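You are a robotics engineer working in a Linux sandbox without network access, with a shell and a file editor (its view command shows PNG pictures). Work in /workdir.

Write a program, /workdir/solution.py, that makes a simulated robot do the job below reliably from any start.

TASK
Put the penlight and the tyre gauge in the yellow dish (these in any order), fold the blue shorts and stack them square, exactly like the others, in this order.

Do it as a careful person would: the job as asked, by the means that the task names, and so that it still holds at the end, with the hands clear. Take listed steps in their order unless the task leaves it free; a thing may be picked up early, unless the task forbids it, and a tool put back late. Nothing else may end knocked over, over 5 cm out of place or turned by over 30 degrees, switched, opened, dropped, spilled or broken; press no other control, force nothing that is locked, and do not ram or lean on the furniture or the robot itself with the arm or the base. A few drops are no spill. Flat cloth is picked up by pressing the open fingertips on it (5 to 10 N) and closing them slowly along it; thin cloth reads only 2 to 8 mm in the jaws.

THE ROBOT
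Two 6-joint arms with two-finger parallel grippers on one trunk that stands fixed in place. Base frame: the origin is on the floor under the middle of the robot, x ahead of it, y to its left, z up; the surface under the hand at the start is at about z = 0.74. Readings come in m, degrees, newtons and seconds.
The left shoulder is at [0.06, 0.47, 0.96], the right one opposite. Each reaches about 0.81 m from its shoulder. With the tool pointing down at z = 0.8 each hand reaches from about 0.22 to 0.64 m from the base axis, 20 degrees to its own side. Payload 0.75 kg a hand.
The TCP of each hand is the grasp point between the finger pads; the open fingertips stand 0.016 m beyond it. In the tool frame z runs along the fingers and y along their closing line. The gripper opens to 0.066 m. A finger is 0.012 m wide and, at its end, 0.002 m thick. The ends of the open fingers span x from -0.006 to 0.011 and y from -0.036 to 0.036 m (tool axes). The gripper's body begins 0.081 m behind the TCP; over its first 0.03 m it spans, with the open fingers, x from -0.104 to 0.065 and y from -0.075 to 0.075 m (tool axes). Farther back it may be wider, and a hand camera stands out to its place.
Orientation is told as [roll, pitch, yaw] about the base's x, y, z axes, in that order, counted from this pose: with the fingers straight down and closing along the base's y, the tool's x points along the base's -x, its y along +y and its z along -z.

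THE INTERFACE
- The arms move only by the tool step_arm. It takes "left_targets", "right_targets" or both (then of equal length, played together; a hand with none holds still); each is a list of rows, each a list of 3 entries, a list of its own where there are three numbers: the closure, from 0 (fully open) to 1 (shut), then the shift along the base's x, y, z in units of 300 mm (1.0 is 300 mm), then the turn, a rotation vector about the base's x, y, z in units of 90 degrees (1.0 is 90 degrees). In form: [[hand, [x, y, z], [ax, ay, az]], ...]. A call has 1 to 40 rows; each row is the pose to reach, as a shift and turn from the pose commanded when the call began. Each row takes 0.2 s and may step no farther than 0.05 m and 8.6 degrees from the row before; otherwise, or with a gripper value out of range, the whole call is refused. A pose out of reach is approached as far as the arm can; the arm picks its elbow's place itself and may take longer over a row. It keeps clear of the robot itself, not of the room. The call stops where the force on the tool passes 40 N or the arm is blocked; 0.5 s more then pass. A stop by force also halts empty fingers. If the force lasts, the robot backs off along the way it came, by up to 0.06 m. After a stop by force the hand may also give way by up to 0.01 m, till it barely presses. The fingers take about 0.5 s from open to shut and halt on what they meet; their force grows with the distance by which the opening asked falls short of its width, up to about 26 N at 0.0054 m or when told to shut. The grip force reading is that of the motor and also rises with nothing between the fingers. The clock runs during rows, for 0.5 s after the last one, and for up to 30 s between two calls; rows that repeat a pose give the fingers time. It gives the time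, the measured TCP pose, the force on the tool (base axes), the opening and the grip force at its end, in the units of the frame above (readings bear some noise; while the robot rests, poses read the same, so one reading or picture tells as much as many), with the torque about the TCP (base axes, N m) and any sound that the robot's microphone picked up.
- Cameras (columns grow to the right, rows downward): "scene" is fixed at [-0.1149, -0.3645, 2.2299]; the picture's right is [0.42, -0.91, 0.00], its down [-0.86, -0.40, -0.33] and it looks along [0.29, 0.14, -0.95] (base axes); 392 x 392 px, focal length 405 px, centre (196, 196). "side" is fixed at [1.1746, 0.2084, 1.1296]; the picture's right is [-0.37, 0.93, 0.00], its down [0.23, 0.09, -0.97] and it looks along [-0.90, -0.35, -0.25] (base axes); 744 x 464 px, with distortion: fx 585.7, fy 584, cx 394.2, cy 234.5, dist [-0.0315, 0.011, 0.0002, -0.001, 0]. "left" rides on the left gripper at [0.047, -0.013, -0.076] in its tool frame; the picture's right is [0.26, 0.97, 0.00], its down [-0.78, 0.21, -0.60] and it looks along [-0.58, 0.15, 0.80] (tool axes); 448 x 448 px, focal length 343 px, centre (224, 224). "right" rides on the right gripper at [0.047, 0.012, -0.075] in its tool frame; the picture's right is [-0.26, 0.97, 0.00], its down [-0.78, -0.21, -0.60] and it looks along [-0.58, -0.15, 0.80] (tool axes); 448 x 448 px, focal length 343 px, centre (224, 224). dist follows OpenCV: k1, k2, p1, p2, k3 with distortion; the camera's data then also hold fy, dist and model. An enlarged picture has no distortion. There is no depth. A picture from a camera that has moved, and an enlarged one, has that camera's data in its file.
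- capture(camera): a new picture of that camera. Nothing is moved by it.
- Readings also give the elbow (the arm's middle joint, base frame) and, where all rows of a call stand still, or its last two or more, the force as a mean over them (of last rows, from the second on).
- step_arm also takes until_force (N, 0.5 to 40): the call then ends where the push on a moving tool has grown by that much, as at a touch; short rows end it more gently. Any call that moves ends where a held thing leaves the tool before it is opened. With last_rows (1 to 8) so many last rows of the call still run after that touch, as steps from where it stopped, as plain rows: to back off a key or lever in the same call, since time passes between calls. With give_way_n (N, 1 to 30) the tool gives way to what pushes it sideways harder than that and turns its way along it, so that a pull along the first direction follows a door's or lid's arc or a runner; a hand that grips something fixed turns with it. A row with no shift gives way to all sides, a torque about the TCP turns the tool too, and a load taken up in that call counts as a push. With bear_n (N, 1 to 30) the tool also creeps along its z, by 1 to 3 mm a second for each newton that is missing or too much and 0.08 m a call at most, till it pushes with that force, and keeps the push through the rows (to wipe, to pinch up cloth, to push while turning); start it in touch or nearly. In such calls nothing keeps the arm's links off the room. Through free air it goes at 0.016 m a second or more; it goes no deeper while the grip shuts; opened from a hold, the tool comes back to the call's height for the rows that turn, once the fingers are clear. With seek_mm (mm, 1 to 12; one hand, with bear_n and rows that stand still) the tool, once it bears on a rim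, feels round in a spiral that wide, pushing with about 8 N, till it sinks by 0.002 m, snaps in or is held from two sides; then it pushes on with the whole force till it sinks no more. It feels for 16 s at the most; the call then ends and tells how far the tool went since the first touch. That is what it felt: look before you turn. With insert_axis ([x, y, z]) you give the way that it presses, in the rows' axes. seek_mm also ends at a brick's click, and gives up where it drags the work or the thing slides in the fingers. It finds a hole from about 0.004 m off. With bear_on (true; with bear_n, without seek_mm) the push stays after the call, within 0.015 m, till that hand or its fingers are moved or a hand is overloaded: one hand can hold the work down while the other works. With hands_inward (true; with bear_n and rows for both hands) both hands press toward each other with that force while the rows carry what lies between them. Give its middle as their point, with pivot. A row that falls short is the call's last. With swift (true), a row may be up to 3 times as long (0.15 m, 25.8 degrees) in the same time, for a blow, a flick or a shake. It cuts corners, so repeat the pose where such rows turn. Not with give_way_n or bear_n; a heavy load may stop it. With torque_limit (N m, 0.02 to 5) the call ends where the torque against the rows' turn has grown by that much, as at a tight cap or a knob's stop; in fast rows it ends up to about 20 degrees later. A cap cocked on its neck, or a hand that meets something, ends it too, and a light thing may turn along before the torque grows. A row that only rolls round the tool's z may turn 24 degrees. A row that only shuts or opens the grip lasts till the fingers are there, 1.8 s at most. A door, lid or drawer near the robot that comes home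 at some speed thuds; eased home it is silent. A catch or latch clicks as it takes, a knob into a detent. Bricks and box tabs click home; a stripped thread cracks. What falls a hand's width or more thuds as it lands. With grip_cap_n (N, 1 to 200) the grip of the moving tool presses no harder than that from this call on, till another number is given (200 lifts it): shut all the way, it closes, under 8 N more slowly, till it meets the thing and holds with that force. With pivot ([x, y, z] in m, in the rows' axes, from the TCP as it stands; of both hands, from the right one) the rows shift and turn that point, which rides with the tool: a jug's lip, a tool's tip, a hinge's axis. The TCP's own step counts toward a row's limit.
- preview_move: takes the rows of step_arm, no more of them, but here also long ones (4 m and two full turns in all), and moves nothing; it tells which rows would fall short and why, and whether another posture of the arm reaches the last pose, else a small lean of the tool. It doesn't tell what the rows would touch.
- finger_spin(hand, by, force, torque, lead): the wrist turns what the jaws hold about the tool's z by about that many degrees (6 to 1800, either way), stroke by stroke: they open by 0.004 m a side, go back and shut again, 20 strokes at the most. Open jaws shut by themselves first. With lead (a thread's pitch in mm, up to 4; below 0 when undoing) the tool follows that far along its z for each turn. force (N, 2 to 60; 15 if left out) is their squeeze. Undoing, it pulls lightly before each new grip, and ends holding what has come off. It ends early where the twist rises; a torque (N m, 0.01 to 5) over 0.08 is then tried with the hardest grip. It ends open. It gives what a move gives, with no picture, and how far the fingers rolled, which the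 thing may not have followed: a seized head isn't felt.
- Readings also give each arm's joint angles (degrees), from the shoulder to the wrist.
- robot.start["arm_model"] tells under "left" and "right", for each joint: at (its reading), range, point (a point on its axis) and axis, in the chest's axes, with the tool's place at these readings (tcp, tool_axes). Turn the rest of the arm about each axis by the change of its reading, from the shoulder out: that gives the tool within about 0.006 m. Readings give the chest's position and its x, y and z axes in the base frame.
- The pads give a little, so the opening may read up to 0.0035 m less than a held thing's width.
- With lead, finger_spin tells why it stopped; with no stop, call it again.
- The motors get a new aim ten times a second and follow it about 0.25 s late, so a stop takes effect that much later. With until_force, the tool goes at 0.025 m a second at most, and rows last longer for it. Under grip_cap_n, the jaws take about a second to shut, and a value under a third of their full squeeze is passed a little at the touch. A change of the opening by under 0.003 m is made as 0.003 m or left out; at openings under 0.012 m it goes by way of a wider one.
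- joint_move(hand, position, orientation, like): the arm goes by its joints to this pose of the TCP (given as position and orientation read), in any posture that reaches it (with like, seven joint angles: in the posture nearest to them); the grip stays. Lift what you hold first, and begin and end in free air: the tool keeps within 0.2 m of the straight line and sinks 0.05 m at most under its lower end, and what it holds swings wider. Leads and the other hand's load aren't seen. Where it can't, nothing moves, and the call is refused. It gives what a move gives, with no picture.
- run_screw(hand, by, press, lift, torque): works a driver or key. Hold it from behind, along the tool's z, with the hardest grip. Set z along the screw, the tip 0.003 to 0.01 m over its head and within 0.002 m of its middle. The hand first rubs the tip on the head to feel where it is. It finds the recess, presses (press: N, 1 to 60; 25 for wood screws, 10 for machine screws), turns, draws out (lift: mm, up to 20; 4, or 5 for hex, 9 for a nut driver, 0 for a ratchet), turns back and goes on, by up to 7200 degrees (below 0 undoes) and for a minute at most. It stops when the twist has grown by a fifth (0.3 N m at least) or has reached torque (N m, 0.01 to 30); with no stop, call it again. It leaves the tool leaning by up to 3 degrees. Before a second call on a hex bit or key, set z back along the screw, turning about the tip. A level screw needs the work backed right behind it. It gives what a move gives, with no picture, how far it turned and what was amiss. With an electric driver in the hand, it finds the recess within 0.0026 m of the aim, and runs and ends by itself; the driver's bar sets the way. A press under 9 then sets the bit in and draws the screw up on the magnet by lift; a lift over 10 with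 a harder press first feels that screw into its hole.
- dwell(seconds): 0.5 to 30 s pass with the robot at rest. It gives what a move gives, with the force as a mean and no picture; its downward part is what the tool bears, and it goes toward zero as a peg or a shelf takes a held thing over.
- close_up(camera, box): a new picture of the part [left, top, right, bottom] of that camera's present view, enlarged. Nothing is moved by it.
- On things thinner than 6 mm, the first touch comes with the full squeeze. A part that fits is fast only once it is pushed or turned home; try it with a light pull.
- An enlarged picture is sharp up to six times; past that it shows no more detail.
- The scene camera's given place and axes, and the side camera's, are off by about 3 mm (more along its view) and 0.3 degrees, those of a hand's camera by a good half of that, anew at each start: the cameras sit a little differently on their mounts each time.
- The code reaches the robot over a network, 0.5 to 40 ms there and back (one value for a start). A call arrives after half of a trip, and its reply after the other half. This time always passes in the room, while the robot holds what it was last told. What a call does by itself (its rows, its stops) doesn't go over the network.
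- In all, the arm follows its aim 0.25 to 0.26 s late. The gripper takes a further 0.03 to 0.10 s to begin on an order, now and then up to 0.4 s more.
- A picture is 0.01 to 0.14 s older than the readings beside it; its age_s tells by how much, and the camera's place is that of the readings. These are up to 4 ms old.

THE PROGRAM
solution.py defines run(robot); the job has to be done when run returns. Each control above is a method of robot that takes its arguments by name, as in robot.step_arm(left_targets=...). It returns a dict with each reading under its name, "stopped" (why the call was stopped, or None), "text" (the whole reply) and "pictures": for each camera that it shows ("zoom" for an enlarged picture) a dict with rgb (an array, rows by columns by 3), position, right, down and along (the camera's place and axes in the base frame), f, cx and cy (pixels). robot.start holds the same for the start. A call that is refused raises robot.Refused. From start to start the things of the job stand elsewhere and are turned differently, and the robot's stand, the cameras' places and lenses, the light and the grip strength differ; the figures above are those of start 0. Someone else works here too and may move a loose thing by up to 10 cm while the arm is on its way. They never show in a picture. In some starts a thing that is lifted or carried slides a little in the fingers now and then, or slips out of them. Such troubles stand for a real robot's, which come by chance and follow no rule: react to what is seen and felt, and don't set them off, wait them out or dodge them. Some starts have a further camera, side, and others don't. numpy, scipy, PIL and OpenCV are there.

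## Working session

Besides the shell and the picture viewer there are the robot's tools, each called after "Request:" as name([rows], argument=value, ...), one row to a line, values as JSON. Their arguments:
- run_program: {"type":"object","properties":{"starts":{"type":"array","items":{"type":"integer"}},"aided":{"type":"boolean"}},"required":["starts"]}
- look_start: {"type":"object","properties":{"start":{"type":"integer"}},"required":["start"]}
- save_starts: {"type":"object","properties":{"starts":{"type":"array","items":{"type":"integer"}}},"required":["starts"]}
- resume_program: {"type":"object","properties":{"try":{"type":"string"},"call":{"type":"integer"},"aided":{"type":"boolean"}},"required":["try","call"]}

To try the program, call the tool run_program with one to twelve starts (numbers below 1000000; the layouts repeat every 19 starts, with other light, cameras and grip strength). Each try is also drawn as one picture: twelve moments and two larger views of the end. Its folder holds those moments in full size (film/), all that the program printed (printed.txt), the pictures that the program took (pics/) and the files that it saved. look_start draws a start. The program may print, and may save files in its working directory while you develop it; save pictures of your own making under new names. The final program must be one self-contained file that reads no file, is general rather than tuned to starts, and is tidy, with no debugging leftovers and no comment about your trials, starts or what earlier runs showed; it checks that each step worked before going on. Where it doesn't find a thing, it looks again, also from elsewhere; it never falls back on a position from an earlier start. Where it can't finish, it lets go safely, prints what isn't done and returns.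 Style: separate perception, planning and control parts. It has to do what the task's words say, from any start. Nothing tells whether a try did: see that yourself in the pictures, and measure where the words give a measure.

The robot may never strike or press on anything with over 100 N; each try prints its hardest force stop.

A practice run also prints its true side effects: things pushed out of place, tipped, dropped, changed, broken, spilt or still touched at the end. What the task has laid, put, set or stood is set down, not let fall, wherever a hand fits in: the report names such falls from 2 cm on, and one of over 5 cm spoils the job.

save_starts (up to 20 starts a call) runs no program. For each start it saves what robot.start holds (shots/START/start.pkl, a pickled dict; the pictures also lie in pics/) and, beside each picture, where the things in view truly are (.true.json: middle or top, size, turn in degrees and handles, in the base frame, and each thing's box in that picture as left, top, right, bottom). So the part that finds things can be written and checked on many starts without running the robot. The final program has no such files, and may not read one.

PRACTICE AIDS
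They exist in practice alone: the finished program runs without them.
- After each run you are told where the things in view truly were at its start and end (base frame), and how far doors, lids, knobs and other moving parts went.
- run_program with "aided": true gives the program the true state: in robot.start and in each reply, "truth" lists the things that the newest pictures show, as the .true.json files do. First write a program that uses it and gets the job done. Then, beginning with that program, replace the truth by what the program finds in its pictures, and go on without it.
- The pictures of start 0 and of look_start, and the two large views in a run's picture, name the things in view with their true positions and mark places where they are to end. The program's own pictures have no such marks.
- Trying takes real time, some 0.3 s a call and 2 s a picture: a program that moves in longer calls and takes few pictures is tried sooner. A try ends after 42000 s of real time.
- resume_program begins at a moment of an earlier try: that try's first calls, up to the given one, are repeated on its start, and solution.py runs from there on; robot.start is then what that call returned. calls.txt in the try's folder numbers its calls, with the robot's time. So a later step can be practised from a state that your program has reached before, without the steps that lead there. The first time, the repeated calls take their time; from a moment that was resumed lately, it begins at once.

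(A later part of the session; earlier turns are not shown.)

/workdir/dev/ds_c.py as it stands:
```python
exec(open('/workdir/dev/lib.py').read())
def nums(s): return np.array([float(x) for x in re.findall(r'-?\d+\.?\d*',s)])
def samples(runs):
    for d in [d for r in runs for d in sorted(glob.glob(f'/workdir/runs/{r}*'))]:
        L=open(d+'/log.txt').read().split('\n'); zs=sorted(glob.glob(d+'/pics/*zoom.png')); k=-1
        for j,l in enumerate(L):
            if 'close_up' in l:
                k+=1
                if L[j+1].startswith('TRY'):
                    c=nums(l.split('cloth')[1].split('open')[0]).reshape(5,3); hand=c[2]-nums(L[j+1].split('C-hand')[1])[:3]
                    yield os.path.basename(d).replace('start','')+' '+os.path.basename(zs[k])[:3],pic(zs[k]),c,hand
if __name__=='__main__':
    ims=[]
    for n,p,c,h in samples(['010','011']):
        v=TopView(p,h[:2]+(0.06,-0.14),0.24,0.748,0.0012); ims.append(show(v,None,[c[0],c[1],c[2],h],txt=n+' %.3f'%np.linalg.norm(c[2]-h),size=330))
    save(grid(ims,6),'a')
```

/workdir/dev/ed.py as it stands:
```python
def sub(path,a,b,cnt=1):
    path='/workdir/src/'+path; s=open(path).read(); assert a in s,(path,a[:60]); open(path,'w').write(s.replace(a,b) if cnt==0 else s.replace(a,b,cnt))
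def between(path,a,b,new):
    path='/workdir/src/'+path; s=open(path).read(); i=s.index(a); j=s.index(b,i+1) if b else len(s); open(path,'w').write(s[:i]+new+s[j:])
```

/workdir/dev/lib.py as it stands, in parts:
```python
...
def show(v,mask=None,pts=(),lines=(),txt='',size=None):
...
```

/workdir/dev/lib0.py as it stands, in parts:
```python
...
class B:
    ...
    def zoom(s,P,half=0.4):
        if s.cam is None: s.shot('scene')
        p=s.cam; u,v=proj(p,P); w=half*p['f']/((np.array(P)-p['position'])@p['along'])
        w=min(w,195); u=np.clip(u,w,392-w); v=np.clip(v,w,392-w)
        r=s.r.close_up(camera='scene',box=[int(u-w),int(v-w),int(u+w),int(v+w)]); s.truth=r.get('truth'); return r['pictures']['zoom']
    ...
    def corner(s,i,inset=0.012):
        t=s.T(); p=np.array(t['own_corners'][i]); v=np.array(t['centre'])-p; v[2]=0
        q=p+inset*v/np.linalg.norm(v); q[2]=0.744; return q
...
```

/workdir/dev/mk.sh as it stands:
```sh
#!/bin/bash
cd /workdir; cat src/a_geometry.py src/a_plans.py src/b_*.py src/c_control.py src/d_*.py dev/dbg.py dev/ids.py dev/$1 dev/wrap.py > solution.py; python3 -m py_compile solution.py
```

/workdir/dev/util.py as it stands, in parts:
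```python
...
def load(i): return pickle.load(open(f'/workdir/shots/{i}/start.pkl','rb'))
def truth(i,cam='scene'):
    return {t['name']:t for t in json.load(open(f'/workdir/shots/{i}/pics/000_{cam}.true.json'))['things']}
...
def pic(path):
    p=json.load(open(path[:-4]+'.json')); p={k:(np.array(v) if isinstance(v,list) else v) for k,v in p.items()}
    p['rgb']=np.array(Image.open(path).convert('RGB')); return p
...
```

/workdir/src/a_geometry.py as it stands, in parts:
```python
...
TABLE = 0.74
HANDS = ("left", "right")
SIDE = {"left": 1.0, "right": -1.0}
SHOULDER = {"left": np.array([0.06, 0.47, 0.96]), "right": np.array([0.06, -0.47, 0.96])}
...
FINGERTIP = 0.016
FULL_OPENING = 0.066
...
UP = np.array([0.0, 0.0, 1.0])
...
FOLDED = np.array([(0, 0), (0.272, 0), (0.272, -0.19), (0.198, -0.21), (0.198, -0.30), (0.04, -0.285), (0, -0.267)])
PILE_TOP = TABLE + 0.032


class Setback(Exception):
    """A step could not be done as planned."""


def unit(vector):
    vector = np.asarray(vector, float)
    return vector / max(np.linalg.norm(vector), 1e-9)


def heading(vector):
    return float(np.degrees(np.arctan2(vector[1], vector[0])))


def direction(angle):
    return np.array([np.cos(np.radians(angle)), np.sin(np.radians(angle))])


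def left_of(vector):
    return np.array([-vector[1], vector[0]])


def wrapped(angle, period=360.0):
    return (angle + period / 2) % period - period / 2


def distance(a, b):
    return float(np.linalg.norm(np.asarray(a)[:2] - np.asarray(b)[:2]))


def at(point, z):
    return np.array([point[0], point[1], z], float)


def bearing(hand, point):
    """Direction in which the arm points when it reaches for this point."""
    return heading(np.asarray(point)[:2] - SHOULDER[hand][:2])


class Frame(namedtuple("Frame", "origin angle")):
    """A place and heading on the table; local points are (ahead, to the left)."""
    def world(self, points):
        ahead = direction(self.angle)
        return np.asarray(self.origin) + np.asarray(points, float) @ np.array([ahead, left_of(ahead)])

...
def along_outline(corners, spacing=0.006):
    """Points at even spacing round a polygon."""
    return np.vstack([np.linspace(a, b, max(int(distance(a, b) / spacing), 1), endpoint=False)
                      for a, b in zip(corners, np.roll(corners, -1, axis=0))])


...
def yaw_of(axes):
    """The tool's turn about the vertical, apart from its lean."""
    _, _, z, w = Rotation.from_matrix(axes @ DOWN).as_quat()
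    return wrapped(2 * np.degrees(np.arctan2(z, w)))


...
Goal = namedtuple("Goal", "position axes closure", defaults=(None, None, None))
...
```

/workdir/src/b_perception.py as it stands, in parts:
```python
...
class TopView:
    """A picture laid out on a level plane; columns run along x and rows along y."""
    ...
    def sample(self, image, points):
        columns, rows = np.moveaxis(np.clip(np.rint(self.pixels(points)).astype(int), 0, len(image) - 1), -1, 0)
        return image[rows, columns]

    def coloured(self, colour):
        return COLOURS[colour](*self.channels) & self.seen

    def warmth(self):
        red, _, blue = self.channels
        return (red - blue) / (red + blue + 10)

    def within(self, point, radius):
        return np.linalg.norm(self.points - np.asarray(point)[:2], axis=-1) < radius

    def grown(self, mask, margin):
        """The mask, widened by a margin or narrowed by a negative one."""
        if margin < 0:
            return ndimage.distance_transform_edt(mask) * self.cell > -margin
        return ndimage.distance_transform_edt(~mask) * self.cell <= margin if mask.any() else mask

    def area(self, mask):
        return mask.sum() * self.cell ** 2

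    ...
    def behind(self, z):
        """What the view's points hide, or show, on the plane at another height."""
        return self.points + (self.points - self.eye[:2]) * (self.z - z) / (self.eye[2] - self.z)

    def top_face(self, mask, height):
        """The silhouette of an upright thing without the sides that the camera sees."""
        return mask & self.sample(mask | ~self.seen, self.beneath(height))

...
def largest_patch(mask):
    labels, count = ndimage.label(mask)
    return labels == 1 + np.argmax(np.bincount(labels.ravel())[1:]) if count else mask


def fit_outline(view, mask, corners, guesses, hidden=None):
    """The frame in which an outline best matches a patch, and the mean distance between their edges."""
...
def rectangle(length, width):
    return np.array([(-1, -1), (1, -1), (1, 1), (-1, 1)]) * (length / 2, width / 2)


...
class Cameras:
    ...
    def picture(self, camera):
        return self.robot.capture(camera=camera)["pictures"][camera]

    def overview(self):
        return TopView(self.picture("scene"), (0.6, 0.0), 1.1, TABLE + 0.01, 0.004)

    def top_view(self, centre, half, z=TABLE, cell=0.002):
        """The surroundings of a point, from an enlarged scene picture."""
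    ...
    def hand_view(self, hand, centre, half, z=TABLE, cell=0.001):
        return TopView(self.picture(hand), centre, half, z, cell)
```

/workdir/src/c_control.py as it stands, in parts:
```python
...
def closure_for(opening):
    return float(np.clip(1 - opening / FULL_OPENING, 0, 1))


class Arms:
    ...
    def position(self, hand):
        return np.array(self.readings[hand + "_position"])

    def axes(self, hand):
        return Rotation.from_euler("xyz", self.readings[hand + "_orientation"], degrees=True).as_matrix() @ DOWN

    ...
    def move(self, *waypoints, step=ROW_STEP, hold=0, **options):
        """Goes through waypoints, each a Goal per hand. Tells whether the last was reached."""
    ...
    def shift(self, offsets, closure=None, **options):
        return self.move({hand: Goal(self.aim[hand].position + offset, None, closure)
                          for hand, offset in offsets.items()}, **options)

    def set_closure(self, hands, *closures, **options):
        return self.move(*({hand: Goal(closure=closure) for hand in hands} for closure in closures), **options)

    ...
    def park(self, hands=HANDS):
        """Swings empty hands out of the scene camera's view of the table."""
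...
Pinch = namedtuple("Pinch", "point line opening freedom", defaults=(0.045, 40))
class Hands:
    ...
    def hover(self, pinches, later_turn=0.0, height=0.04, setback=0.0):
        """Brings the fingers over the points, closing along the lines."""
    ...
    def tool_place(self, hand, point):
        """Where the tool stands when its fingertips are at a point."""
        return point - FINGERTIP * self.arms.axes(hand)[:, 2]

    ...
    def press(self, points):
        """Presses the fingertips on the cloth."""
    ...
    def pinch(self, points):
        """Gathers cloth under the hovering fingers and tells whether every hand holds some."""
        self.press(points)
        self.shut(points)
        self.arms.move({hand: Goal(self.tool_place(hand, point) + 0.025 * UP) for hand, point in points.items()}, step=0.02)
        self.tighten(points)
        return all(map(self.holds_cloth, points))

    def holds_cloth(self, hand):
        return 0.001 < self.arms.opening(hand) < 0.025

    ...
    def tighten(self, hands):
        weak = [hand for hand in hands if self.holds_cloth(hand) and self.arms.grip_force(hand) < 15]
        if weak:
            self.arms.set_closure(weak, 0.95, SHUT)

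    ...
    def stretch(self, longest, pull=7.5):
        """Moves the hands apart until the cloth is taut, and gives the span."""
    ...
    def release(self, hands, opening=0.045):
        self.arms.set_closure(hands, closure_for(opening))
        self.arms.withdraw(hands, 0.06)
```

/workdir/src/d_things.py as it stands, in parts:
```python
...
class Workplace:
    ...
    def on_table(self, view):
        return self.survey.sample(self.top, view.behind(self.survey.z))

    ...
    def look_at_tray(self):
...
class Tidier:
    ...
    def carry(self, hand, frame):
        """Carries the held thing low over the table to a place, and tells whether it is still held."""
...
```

```bash
cd /workdir && cat > src/b_cloth.py <<'EOF'


Tip = namedtuple("Tip", "point inward sharpness")


def cloth_tips(view, cloth, bare, radius=0.022):
    """Corners of the cloth's silhouette that stand out over bare ground."""
    size = int(radius / view.cell)
    disk = cv2.getStructuringElement(cv2.MORPH_ELLIPSE, (2 * size + 1,) * 2).astype(np.float32)
    cloth = view.grown(view.grown(cloth, -0.003), 0.003)
    share = cv2.filter2D((bare & ~cloth).astype(np.float32), -1, disk / disk.sum())
    share *= cloth & ~ndimage.binary_erosion(cloth)
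    peaks = (share > 0.56) & (share == ndimage.maximum_filter(share, 2 * size))
    return [Tip(point, unit(view.points[cloth & view.within(point, radius)].mean(axis=0) - point), sharpness)
            for point, sharpness in zip(view.points[peaks], share[peaks])]


def tip_near(view, point, radius=0.03):
    """The cloth's corner close to where it is expected, or None."""
    cloth = view.coloured("blue")
    tips = cloth_tips(view, cloth, view.seen & ~view.coloured("black"), 0.016)
    tips = [tip for tip in tips if distance(tip.point, point) < radius]
    return max(tips, key=lambda tip: tip.sharpness - 4 * distance(tip.point, point), default=None)


def run_end(view, mask, start, way, longest):
    """How far a patch goes on from a point in it."""
    steps = np.arange(0, longest, view.cell)
    inside = view.sample(mask, start + steps[:, None] * way)
    return longest if inside.all() else steps[np.argmin(inside)]


def inner_hem_corners(view, cloth, guess):
    """The corners of the left and right leg beside the gap between them, or None."""
    brightness = view.channels[2]
    size = int(0.014 / view.cell) | 1
    cloth = cloth & (brightness > 0.68 * ndimage.grey_closing(brightness, (size, size)))
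    cloth = view.grown(view.grown(cloth, -0.003), 0.003)
    local = guess.local(view.points)
    across = cv2.morphologyEx(cloth.astype(np.uint8), cv2.MORPH_CLOSE, np.ones((int(0.08 / view.cell) | 1, 1), np.uint8),
                              borderType=cv2.BORDER_CONSTANT, borderValue=0) > 0
    gap = across & ~cloth & view.seen & (np.abs(local[..., 1]) < 0.08) & (np.abs(local[..., 0]) < 0.14)
    labels, count = ndimage.label(ndimage.binary_dilation(gap))
    patches = [gap & (labels == label) for label in range(1, count + 1)]
    gap = max(patches, key=lambda patch: np.ptp(local[patch][:, 0]), default=None)
    if gap is None or np.ptp(local[gap][:, 0]) < 0.015:
        return None
    points = local[gap]
    end = points[:, 0].max()
    mouth = points[np.abs(points[:, 0] - max(end - 0.018, points[:, 0].min())) < 0.004]
    corners = []
    for side, edge in ((1, mouth[:, 1].max()), (-1, mouth[:, 1].min())):
        start = guess.world((mouth[0, 0], edge + side * 0.013))
        corners.append(guess.world((mouth[0, 0] + run_end(view, cloth, start, direction(guess.angle), 0.06), edge)))
    return np.array(corners)


def fit_garment(view, mask, outline, angles, hidden=None):
    """Fits an outline to a patch of cloth, trying it at several headings."""
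    centre = view.points[mask].mean(axis=0)
    middle = along_outline(outline).mean(axis=0)
    return fit_outline(view, mask, outline, [Frame(Frame(centre, angle).world(-middle), angle) for angle in angles], hidden)
EOF
cat >> src/a_plans.py <<'EOF'


# ----------------------------------------------------------------------------
# Planning: the cloth's way
# ----------------------------------------------------------------------------

FAR_REACH = 0.71


def leftmost_reach(x, reach=FAR_REACH):
    """How far to the left the right hand gets at this distance ahead."""
    return SHOULDER["right"][1] + np.sqrt(max(reach ** 2 - (x - SHOULDER["right"][0]) ** 2, 0))


def farthest_reach(y, reach=FAR_REACH):
    """How far ahead the right hand gets this far to the side."""
    return SHOULDER["right"][0] + np.sqrt(max(reach ** 2 - (y - SHOULDER["right"][1]) ** 2, 0))


def two_handed(frame, half_span, stations, yaws):
    """Places for both hands, side by side, at stations (ahead, height, lean) of a frame."""
    return [{hand: (at(frame.world((ahead, SIDE[hand] * half_span)), TABLE + height), yaws[hand] + frame.angle,
                    (lean, frame.angle)) for hand in HANDS} for ahead, height, lean in stations]


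def pleated_lay(extent):
    """Stations that lay the hanging shorts down with a pleat, so that they take up only this extent."""
    legs, pleat = 0.19, (LENGTH - extent) / 2
    return [(extent + 0.03, LENGTH + 0.02, 0), (extent + 0.02, LENGTH - 0.02, 0),
            (extent - legs - 0.04, LENGTH - legs + 0.03, 0),
            (extent - legs + pleat + 0.04, LENGTH - legs - pleat + 0.01, 0), (0.05, 0.06, 15), (-0.005, 0.03, 20)]


def towed(grip, trail, path):
    """The heading from a dragged pack's resting point to its held corner, after the corner has followed a path."""
    headings = []
    for start, end in zip([grip, *path[:-1]], path):
        pull = heading(end - start)
        headings.append(wrapped(pull - trail))
        slack = np.tan(np.radians(wrapped(trail - pull)) / 2) * np.exp(-distance(start, end) / TRAIL)
        trail = pull + 2 * np.degrees(np.arctan(slack))
    return trail, np.array(headings)


def plan_tow(pile, held, lay):
    """Where to slide the pack with both hands, and the path of its right corner from there onto the pile."""
    goal = pile.world(held)

    def unpack(values):
        return Frame(values[:2], 100 * values[2]), np.vstack([values[3:].reshape(-1, 2), goal])

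    def faults(values):
        start, path = unpack(values)
        grip = start.world(held)
        trail, pulls = towed(grip, start.angle + TRAIL_HEADING, path)
        slide = lay.local(start.origin) - (0, -held[1] / 2)
        right = [distance(point, SHOULDER["right"]) - FAR_REACH for point in (grip, *path)]
        limits = [*(np.abs(pulls) - 70) / 2, *(800 * np.array(right)),
                  800 * (distance(start.origin, SHOULDER["left"]) - FAR_REACH),
                  300 * (0.01 - pile.local(start.world(FOLDED))[:, 1].min()),
                  300 * -slide[0], 300 * (abs(slide[1]) - 0.6 * slide[0] - 0.02), abs(start.angle - 12) - 18]
        lengths = np.linalg.norm(np.diff([grip, *path], axis=0), axis=1)
        return [wrapped(trail - TRAIL_HEADING - pile.angle) / 2, *np.clip(limits, 0, None), *(3 * lengths), *pulls / 200,
                *(4 * slide)]

    guesses = [[max(lay.origin[0], min(pile.origin[0], 0.56)), lay.origin[1] - held[1] / 2, angle,
                *(goal + (0.10, 0.22)), *(goal + (0.13, 0.08)), *(goal + (0.08, 0.0))] for angle in (0.0, 0.2)]
    return unpack(min((optimize.least_squares(faults, guess, x_scale=0.05, max_nfev=60) for guess in guesses),
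                      key=lambda fit: fit.cost).x)
EOF
python3 - <<'EOF'
exec(open('/workdir/dev/ed.py').read())
sub('a_geometry.py','PILE_TOP = TABLE + 0.032\n','''PILE_TOP = TABLE + 0.032
LENGTH = 0.455
# Shorts halved lengthwise, from the waist end of the fold.
HALVED = np.array([(0, 0), (0.46, 0), (0.46, 0.30), (0.27, 0.275), (0.05, 0.20), (0, 0.19)])
# A pack that is dragged by its near right corner trails like a cart with this length and heading.
TRAIL, TRAIL_HEADING = 0.23, -130.0
''')
EOF
cat > src/d_tshorts.py <<'EOF'


# ----------------------------------------------------------------------------
# The job: the shorts
# ----------------------------------------------------------------------------

class Folder:
    """Shakes the shorts out, folds them twice and stacks them."""

    def __init__(self, workplace):
        self.workplace = workplace
        self.arms, self.hands, self.cameras = workplace.arms, workplace.hands, workplace.cameras
        self.near = max(workplace.table.near + 0.03, 0.26)
        self.look_at_pile()

    # Looking

    def look_at_pile(self):
        self.arms.park()
        view = self.cameras.overview()
        dish = self.workplace.last_seen["dish"]
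        patch = largest_patch(view.coloured("blue") & self.workplace.top & (view.points[..., 1] < dish[1] + 0.3))
        if view.area(patch) < 0.02:
            raise Setback("the pile is not to be seen")
        self.pile_view = view = self.cameras.top_view(view.points[patch].mean(axis=0), 0.27, PILE_TOP)
        self.pile_mask = largest_patch(view.coloured("blue") & self.workplace.on_table(view))
        face = view.top_face(self.pile_mask, PILE_TOP - TABLE - 0.01)
        self.pile, _ = fit_garment(view, face, FOLDED, (-20, 0, 20))

    def cloth_in(self, view):
        """The shorts in a scene view, and the pile's silhouette, against which they do not show."""
        pile = self.pile_view.sample(self.pile_view.grown(self.pile_mask, 0.004), view.behind(self.pile_view.z))
        return largest_patch(view.coloured("blue") & ~pile & self.workplace.on_table(view)), pile

    def middle(self):
        """The middle of the free table between pile and tray."""
        tray = self.workplace.tray
        corners = tray.frame.world(rectangle(tray.length, tray.width))
        return (self.pile.world(FOLDED)[:, 1].max() + corners[:, 1].min()) / 2

    # Shaking out

    def pinch_tip(self, hand, tip, z, inset, line, freedom):
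        """Pinches a corner of the cloth, placed more exactly by the hand's own camera."""
        self.hands.hover({hand: Pinch(at(tip.point + inset * tip.inward, z), line, 0.045, freedom)}, height=0.05)
        seen = tip_near(self.cameras.hand_view(hand, tip.point, 0.07, z + 0.005), tip.point)
        if seen and self.hands.pinch({hand: at(seen.point + inset * tip.inward, z)}):
            return True
        self.hands.release([hand])
        return False

    def take_corner_from_tray(self):
        for _ in range(4):
            tray = self.workplace.look_at_tray()
            view = self.cameras.top_view(tray.frame.origin, 0.2, TABLE + 0.012, 0.0012)
            cloth = largest_patch(view.coloured("blue"))
            tips = cloth_tips(view, cloth, view.seen, 0.014)
            if tips:
                tip = max(tips, key=lambda tip: tray.frame.local(tip.point) @ (-0.35, 1))
                tip = tip._replace(inward=unit(view.points[cloth].mean(axis=0) - tip.point))
                if self.pinch_tip("left", tip, TABLE + 0.007, 0.026, tray.frame.angle + 90, 10):
                    return
        raise Setback("the shorts do not come out of the tray")

    def trail_from_corner(self, twist):
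        """Lets the shorts hang from the left hand and draws them sideways onto the table."""
        x = max(0.34, self.workplace.table.near + 0.05)
        start = SHOULDER["left"][1] - np.sqrt(0.63 ** 2 - (x - SHOULDER["left"][0]) ** 2)
        end = leftmost_reach(x + 0.13, 0.685) + 0.08

        def place(position, lean):
            return {"left": (position, bearing("left", position) + twist, (lean, bearing("left", position)))}

        self.arms.carry(place((x, start, TABLE + 0.63), 85), hold=3)
        self.arms.carry(place((x, start + 0.02, TABLE + 0.53), 60), place((x + 0.01, end, TABLE + 0.285), 0))

    def second_corner(self):
        """The waistband's other end, where it lies free beyond the trailing cloth, or None."""
        hand = self.arms.position("left")
        view = self.cameras.top_view(hand[:2] + (0.08, -0.08), 0.18, TABLE + 0.01, 0.0015)
        tips = [tip for tip in cloth_tips(view, view.coloured("blue"), view.warmth() > 0.4 * self.workplace.warmth)
                if 0.285 < np.linalg.norm(at(tip.point, view.z) - hand) < 0.345 and tip.point[0] > hand[0] + 0.04
                and distance(tip.point, SHOULDER["right"]) < 0.73]
        return max(tips, key=lambda tip: tip.sharpness, default=None)

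    def spread_waistband(self):
        """From a hold on one end of the waistband to a taut hold on both; gives the span."""
        arms, hands = self.arms, self.hands
        arms.carry({"left": (at(arms.position("left"), TABLE + 0.36), yaw_of(arms.aim["left"].axes))})
        hands.tighten(["left"])
        arms.carry({"left": ((0.5, 0.25, TABLE + 0.65), -25, (60, -25))})
        for twist in (15, 60, -40, -100, 15, 160, 35, -20):
            if not hands.holds_cloth("left"):
                break
            self.trail_from_corner(twist)
            tip = self.second_corner()
            if tip and self.pinch_tip("right", tip, TABLE + 0.004, 0.017, heading(tip.inward) - 35, 40):
                arms.carry({hand: ((0.45, 0.14 * SIDE[hand], TABLE + 0.51), -20 * SIDE[hand]) for hand in HANDS})
                hands.tighten(HANDS)
                span = hands.stretch(0.38)
                self.cameras.picture("scene")
                if 0.30 < span < 0.37 and all(map(hands.holds_cloth, HANDS)):
                    return span
                arms.set_closure(["right"], closure_for(0.045))
            arms.park(["right"])
        raise Setback("the waistband is not found")

    def lay_flat(self, span):
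        """Lays the shorts down with their waist at the table's edge, and gives its middle."""
        frame = Frame(np.array([self.near, np.clip(self.middle(), -0.07, 0.08)]), 0.0)
        extent = min(0.36, farthest_reach(abs(frame.origin[1]) - span / 2, 0.74) - self.near - 0.03)
        self.arms.carry(*two_handed(frame, span / 2, pleated_lay(extent), {"left": -20, "right": 20}))
        ends = [self.arms.position(hand) + FINGERTIP * self.arms.axes(hand)[:, 2] for hand in HANDS]
        self.hands.release(HANDS)
        self.arms.park()
        return Frame((ends[0] + ends[1])[:2] / 2, heading(ends[0] - ends[1]) - 90), extent

    # Folding lengthwise

    def hems_from_above(self, guess):
        view = self.cameras.top_view(guess.origin - (0.1, 0), 0.3, TABLE + 0.005)
        return inner_hem_corners(view, self.cloth_in(view)[0], guess)

    def take_waist_middle(self, waist):
        point = at(waist.origin, TABLE + 0.004)
        for _ in range(2):
            self.hands.hover({"left": Pinch(point, waist.angle + 90, 0.045, 15)}, -90, height=0.05)
            view = self.cameras.hand_view("left", point, 0.08, TABLE + 0.008)
            ahead = direction(waist.angle)
            edge = 0.04 - run_end(view, view.coloured("blue"), point[:2] + 0.04 * ahead, -ahead, 0.08)
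            if abs(edge + 0.016) < 0.02:
                point = point + at((edge + 0.016) * ahead, 0)
            if self.hands.pinch({"left": point}):
                return point[:2]
            self.hands.release(["left"])
        raise Setback("the waistband's middle is not caught")

    def draw_hems_near(self, neck, corners):
        """Lifts the waist until the hems are well within the right hand's reach."""
        yaw = yaw_of(self.arms.aim["left"].axes)
        hems = corners.mean(axis=0)
        wanted = min(hems[0], farthest_reach(hems[1], 0.67))
        ahead = wanted - neck[0]
        height = np.clip(np.sqrt(max(LENGTH ** 2 - ahead ** 2, 0)) * 0.4 + (LENGTH - ahead) * 0.5, 0.16, 0.32)
        self.arms.carry({"left": (at(neck, TABLE + height), yaw)}, step=0.035)
        seen = self.hems_from_above(Frame(np.array([wanted, hems[1]]), 0.0))
        return corners + (wanted - hems[0], 0) if seen is None else seen

    def take_hems(self, corners):
        """Pinches the inner corners of both legs together, first closing the gap between them."""
        arms, hands = self.arms, self.hands
        for _ in range(6):
            middle = corners.mean(axis=0)
            skew = np.clip(np.degrees(np.arctan2(corners[1, 0] - corners[0, 0], 0.06)), -30, 30)
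            point = at(middle - (0.018, 0), TABLE + 0.004)
            hands.hover({"right": Pinch(point, 90 + skew, FULL_OPENING, 20)}, -90, height=0.05)
            view = self.cameras.hand_view("right", middle, 0.1, TABLE + 0.005)
            seen = inner_hem_corners(view, view.coloured("blue"), Frame(middle, 0.0))
            corners = corners if seen is None else seen
            if distance(corners.mean(axis=0), middle) > 0.025:
                continue
            gap = corners[0, 1] - corners[1, 1]
            point = at(corners.mean(axis=0) - (0.018, 0), TABLE + 0.004)
            if gap > 0.022:
                hands.press({"right": point})
                arms.set_closure(["right"], closure_for(FULL_OPENING + 0.008 - gap))
                arms.move({"right": Goal(hands.tool_place("right", point) + 0.05 * UP)})
                corners = corners.mean(axis=0) + [(0, 0.004), (0, -0.004)]
            elif hands.pinch({"right": point}):
                return
            else:
                hands.release(["right"])
        raise Setback("the legs' hems are not caught")

    def halve(self, waist, extent):
        """Lifts the shorts by their centre line and lays them down doubled, across the table."""
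        arms, hands = self.arms, self.hands
        corners = self.hems_from_above(Frame(waist.world((extent, 0)), 0.0))
        if corners is None:
            raise Setback("the shorts do not lie flat")
        neck = self.take_waist_middle(waist)
        self.take_hems(self.draw_hems_near(neck, corners))
        self.cameras.picture("scene")
        yaws = {hand: wrapped(yaw_of(arms.aim[hand].axes) - 90) for hand in HANDS}
        line = self.near + 0.02
        y = np.clip(self.middle(), -0.07, leftmost_reach(line + 0.235, 0.7) + 0.05)
        centre = np.array([max(0.45, line + 0.15), y])
        arms.carry(*(two_handed(Frame(centre, angle), half, [(0, height, 0)], yaws)[0]
                     for angle, half, height in ((65, 0.16, 0.26), (35, 0.18, 0.32), (0, 0.19, 0.33))))
        hands.tighten(HANDS)
        span = hands.stretch(0.45)
        arms.carry(*two_handed(Frame(np.array([line, y]), 0.0), span / 2,
                               [(0.33, 0.31, 0), (0.30, 0.26, 0), (0.04, 0.06, 15), (0, 0.028, 20)], yaws))
        hands.release(HANDS)
        arms.park()
        return np.array([line + 0.12, y])

    # Folding across

    def look_at_halved(self, centre):
        view = self.cameras.top_view(centre, 0.33, TABLE + 0.01)
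        cloth, pile = self.cloth_in(view)
        frame, misfit = fit_garment(view, cloth, HALVED, (-90,), pile)
        return view, cloth, frame, misfit

    def fold_across(self, centre):
        """Lifts the halved shorts by both ends of the cross fold and lays them down beside the pile."""
        arms, hands = self.arms, self.hands
        view, cloth, strip, misfit = self.look_at_halved(centre)
        if misfit > 0.012:
            raise Setback("the shorts are not halved neatly")
        across = left_of(direction(strip.angle))
        waist = 0.1 - run_end(view, cloth, strip.world((0.1, 0.1)), -direction(strip.angle), 0.15)
        inside = strip.world((waist + FOLDED[1, 0] - 0.004, 0.13))
        points = {hand: inside - SIDE[hand] * across * (run_end(view, cloth, inside, -SIDE[hand] * across, 0.18) - 0.021)
                  for hand in HANDS}
        hands.hover({hand: Pinch(at(points[hand], TABLE + 0.007), strip.angle, 0.056, 60) for hand in HANDS}, -90, height=0.05)
        for hand in HANDS:
            self.cameras.picture(hand)
        if not hands.pinch({hand: at(points[hand], TABLE + 0.007) for hand in HANDS}):
            raise Setback("the cross fold is not caught")
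        yaws = {hand: yaw_of(arms.aim[hand].axes) - strip.angle - 180 for hand in HANDS}
        half = distance(*points.values()) / 2
        lay = self.pack_place()
        middle = (points["left"] + points["right"]) / 2
        arms.carry(*(two_handed(Frame(middle + (ahead, 0), angle), half, [(0, height, 0)], yaws)[0]
                     for ahead, angle, height in ((0, 90, 0.2), (0.015, 75, 0.31), (0.045, 45, 0.32), (0.09, 0, 0.32))))
        half = hands.stretch(0.28) / 2
        arms.carry(*two_handed(lay, half, [(0.32, 0.30, 0), (0.30, 0.25, 0), (0.05, 0.06, 10), (0, 0.032, 10)], yaws))
        return lay, half, yaws

    def pack_place(self):
        y = np.clip(self.pile.world(FOLDED)[:, 1].max() + 0.2, -0.06, 0.08)
        return Frame(np.array([np.clip(self.pile.origin[0], self.near + 0.04, 0.42), y]), 0.0)

    # Stacking

    def tow(self, lay, half, yaws):
        """Slides the pack into line with both hands, then drags it onto the pile by its right corner."""
        arms = self.arms
        inset = 0.012
        held = np.array([inset, -2 * half - inset])
        start, path = plan_tow(self.pile, held, lay)
        arms.carry(*two_handed(Frame(start.world((inset, -half - inset)), start.angle), half, [(0, 0.032, 10)], yaws), step=0.025)
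        self.hands.release(["left"])
        arms.park(["left"])
        self.cameras.top_view(start.world((0.13, -0.13)), 0.3, TABLE + 0.012)
        grip, places = start.world(held), []
        for count, point in enumerate(path, 1):
            trail, _ = towed(grip, start.angle + TRAIL_HEADING, path[:count])
            height = PILE_TOP + (0.03 if count == len(path) else 0.055)
            places.append({"right": (at(point, height), yaws["right"] + trail - TRAIL_HEADING)})
        arms.shift({"right": 0.03 * UP})
        arms.carry(*places, step=0.03)
        self.hands.release(["right"])
        arms.park()
        self.cameras.top_view(self.pile.world((0.13, -0.13)), 0.27, PILE_TOP)
EOF
cat > dev/t_plan.py <<'EOF'
exec(open('/workdir/dev/lib.py').read())
import pickle,time
for i,(o,a) in pickle.load(open('/workdir/dev/piles.pkl','rb')).items():
    pile=Frame(o,a); near=max(truth(i)['yellow dish inside']['top'][0]-0.055,0.26)
    lay=Frame(np.array([np.clip(o[0],near+0.04,0.42),np.clip(pile.world(FOLDED)[:,1].max()+0.2,-0.06,0.08)]),0.); held=np.array([0.012,-0.257]); t=time.time()
    s,p=plan_tow(pile,held,lay); tr,pu=towed(s.world(held),s.angle+TRAIL_HEADING,p)
    print(i,'lay',lay.origin,'start',s.world((0,-.13)),round(s.angle),'err',round(tr-TRAIL_HEADING-a),'pulls',pu.astype(int),np.round(p,2).tolist(),'%.1fs'%(time.time()-t))
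EOF
python3 dev/t_plan.py
cat > dev/t_c.py <<'EOF'
exec(open('/workdir/dev/ds_c.py').read().split("if __name__")[0])
for n,p,c,h in samples(['011']):
    v=TopView(p,h[:2]+(0.08,-0.08),0.18,0.75,0.0015)
    T=[t for t in cloth_tips(v,v.coloured('blue'),v.warmth()>0.06) if 0.285<np.linalg.norm(at(t.point,v.z)-h)<0.345 and t.point[0]>h[0]+0.04]
    print(n,[(np.round((t.point-c[2,:2])*1000).astype(int).tolist(),round(heading(t.inward)),round(float(t.sharpness),2)) for t in T], round(heading(c[4]-c[2])))
for i in (19,20,21,22,25,26,28,30,32,33,36,37):
    d=f'/workdir/runs/019_start{i}'; T=truth(i%19)['blue shorts']; z=sorted(glob.glob(d+'/pics/*zoom.png'))[0]; D=np.array(T['own_corners'])
    v=TopView(pic(z),T['centre'],0.2,0.752,0.0012); m=largest_patch(v.coloured('blue')); F=Frame(np.array(T['centre'][:2]),heading(D[1]-D[0])-4)
    tips=cloth_tips(v,m,v.seen,0.014); t=max(tips,key=lambda t:F.local(t.point)@(-0.35,1)); print(i,len(tips),np.round((t.point-D[3,:2])*1000),round(float(t.sharpness),2))
EOF
python3 dev/t_c.py
```

```text
0 lay [ 0.42 -0.06] start [ 0.605 -0.128] 30 err 0 pulls [ 35  -7 -34 -70] [[0.76, -0.4], [0.76, -0.57], [0.68, -0.71], [0.52, -0.74]] 0.1s
1 lay [0.415 0.08 ] start [0.556 0.026] 23 err 0 pulls [ 14  -6 -28 -56] [[0.61, -0.18], [0.59, -0.27], [0.52, -0.34], [0.41, -0.36]] 0.1s
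2 lay [ 0.42  -0.027] start [ 0.636 -0.079] 30 err 0 pulls [ 29   1 -45 -70] [[0.75, -0.29], [0.75, -0.39], [0.68, -0.47], [0.56, -0.48]] 0.1s
3 lay [ 0.402 -0.06 ] start [ 0.543 -0.117] 27 err 0 pulls [ 22  -3 -29 -59] [[0.64, -0.37], [0.62, -0.51], [0.54, -0.63], [0.4, -0.67]] 0.1s
4 lay [ 0.42 -0.06] start [ 0.674 -0.04 ] 7 err 364 pulls [ 50   8 -70 -70] [[0.76, -0.35], [0.77, -0.51], [0.64, -0.55], [0.55, -0.53]] 0.1s
5 lay [0.317 0.08 ] start [0.433 0.038] 27 err 0 pulls [ 18   4  -8 -22] [[0.51, -0.17], [0.51, -0.27], [0.48, -0.37], [0.43, -0.45]] 0.1s
6 lay [ 0.42 -0.06] start [ 0.564 -0.114] 29 err 0 pulls [ 21  -3 -27 -55] [[0.66, -0.35], [0.65, -0.48], [0.58, -0.59], [0.46, -0.64]] 0.1s
7 lay [ 0.42 -0.06] start [ 0.575 -0.118] 30 err 0 pulls [ 24  -4 -33 -66] [[0.68, -0.36], [0.68, -0.51], [0.6, -0.62], [0.45, -0.64]] 0.1s
8 lay [ 0.42  -0.005] start [ 0.676 -0.028] 4 err 371 pulls [ 56  18 -70 -71] [[0.75, -0.3], [0.77, -0.43], [0.66, -0.47], [0.58, -0.46]] 0.1s
9 lay [0.413 0.056] start [ 0.558 -0.016] 21 err 360 pulls [ 18 -11 -42 -70] [[0.61, -0.25], [0.57, -0.36], [0.47, -0.42], [0.34, -0.39]] 0.1s
10 lay [ 0.42 -0.06] start [ 0.577 -0.119] 30 err 0 pulls [ 26  -3 -31 -64] [[0.69, -0.36], [0.69, -0.5], [0.62, -0.61], [0.48, -0.64]] 0.1s
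11 lay [ 0.42 -0.06] start [ 0.568 -0.126] 25 err 360 pulls [ 22  -9 -41 -70] [[0.65, -0.39], [0.61, -0.53], [0.5, -0.63], [0.35, -0.6]] 0.1s
12 lay [ 0.42  -0.033] start [ 0.572 -0.082] 29 err 0 pulls [ 17  -4 -25 -52] [[0.66, -0.29], [0.64, -0.39], [0.59, -0.47], [0.48, -0.52]] 0.1s
13 lay [0.42 0.08] start [0.665 0.032] -6 err 362 pulls [ 70  23 -70 -70] [[0.74, -0.27], [0.76, -0.34], [0.63, -0.38], [0.53, -0.36]] 0.1s
14 lay [ 0.409 -0.06 ] start [ 0.547 -0.114] 27 err 0 pulls [ 20  -2 -24 -50] [[0.63, -0.35], [0.62, -0.47], [0.56, -0.58], [0.44, -0.63]] 0.1s
15 lay [ 0.42  -0.049] start [ 0.585 -0.093] 30 err 0 pulls [ 23  -1 -25 -54] [[0.68, -0.3], [0.68, -0.4], [0.63, -0.5], [0.53, -0.54]] 0.1s
16 lay [ 0.398 -0.06 ] start [ 0.529 -0.11 ] 27 err 0 pulls [ 21   0 -19 -42] [[0.62, -0.34], [0.61, -0.46], [0.56, -0.58], [0.46, -0.65]] 0.1s
17 lay [ 0.42 -0.06] start [ 0.58  -0.119] 30 err 360 pulls [ 20  -8 -37 -70] [[0.68, -0.35], [0.66, -0.47], [0.57, -0.57], [0.43, -0.56]] 0.1s
18 lay [ 0.42 -0.06] start [ 0.625 -0.147] 30 err 360 pulls [ 29 -15 -65 -70] [[0.77, -0.46], [0.74, -0.67], [0.59, -0.73], [0.46, -0.7]] 0.1s
011_1 015 [([-1, 3], 169, 0.57)] 137
011_12 014 [([1, -2], 159, 0.57)] 134
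011_15 013 [([-6, 5], 158, 0.57)] 135
011_16 015 [] 102
011_16 019 [] 106
011_16 023 [([12, -2], -162, 0.61)] 123
011_2 015 [([-1, 9], -167, 0.58)] 154
011_2 019 [] 145
011_4 013 [([-4, -1], 159, 0.6)] 128
011_7 013 [([-7, 1], 156, 0.57), ([-59, 202], 52, 0.89), ([-58, 202], 90, 0.89), ([-56, 202], 128, 0.89), ([-61, 203], 8, 0.89), ([-55, 203], 172, 0.89), ([-62, 205], -14, 0.89), ([-61, 205], -20, 0.89), ([-59, 205], -36, 0.89), ([-58, 205], -90, 0.89), ([-56, 205], -144, 0.89), ([-55, 205], -160, 0.89), ([-53, 205], -166, 0.89)] 125
011_9 014 [([-3, -8], 161, 0.59)] 127
19 11 [-4. 17.] 0.65
20 9 [-1. 21.] 0.66
21 9 [-9. 12.] 0.66
22 11 [-8. 13.] 0.65
25 8 [-13.  18.] 0.67
26 9 [3. 6.] 0.64
28 7 [ 1. 22.] 0.63
30 12 [ 7. 16.] 0.64
32 10 [-4. 16.] 0.66
33 9 [-13.   6.] 0.65
36 10 [-11.  14.] 0.67
37 10 [-5. 26.] 0.65
```

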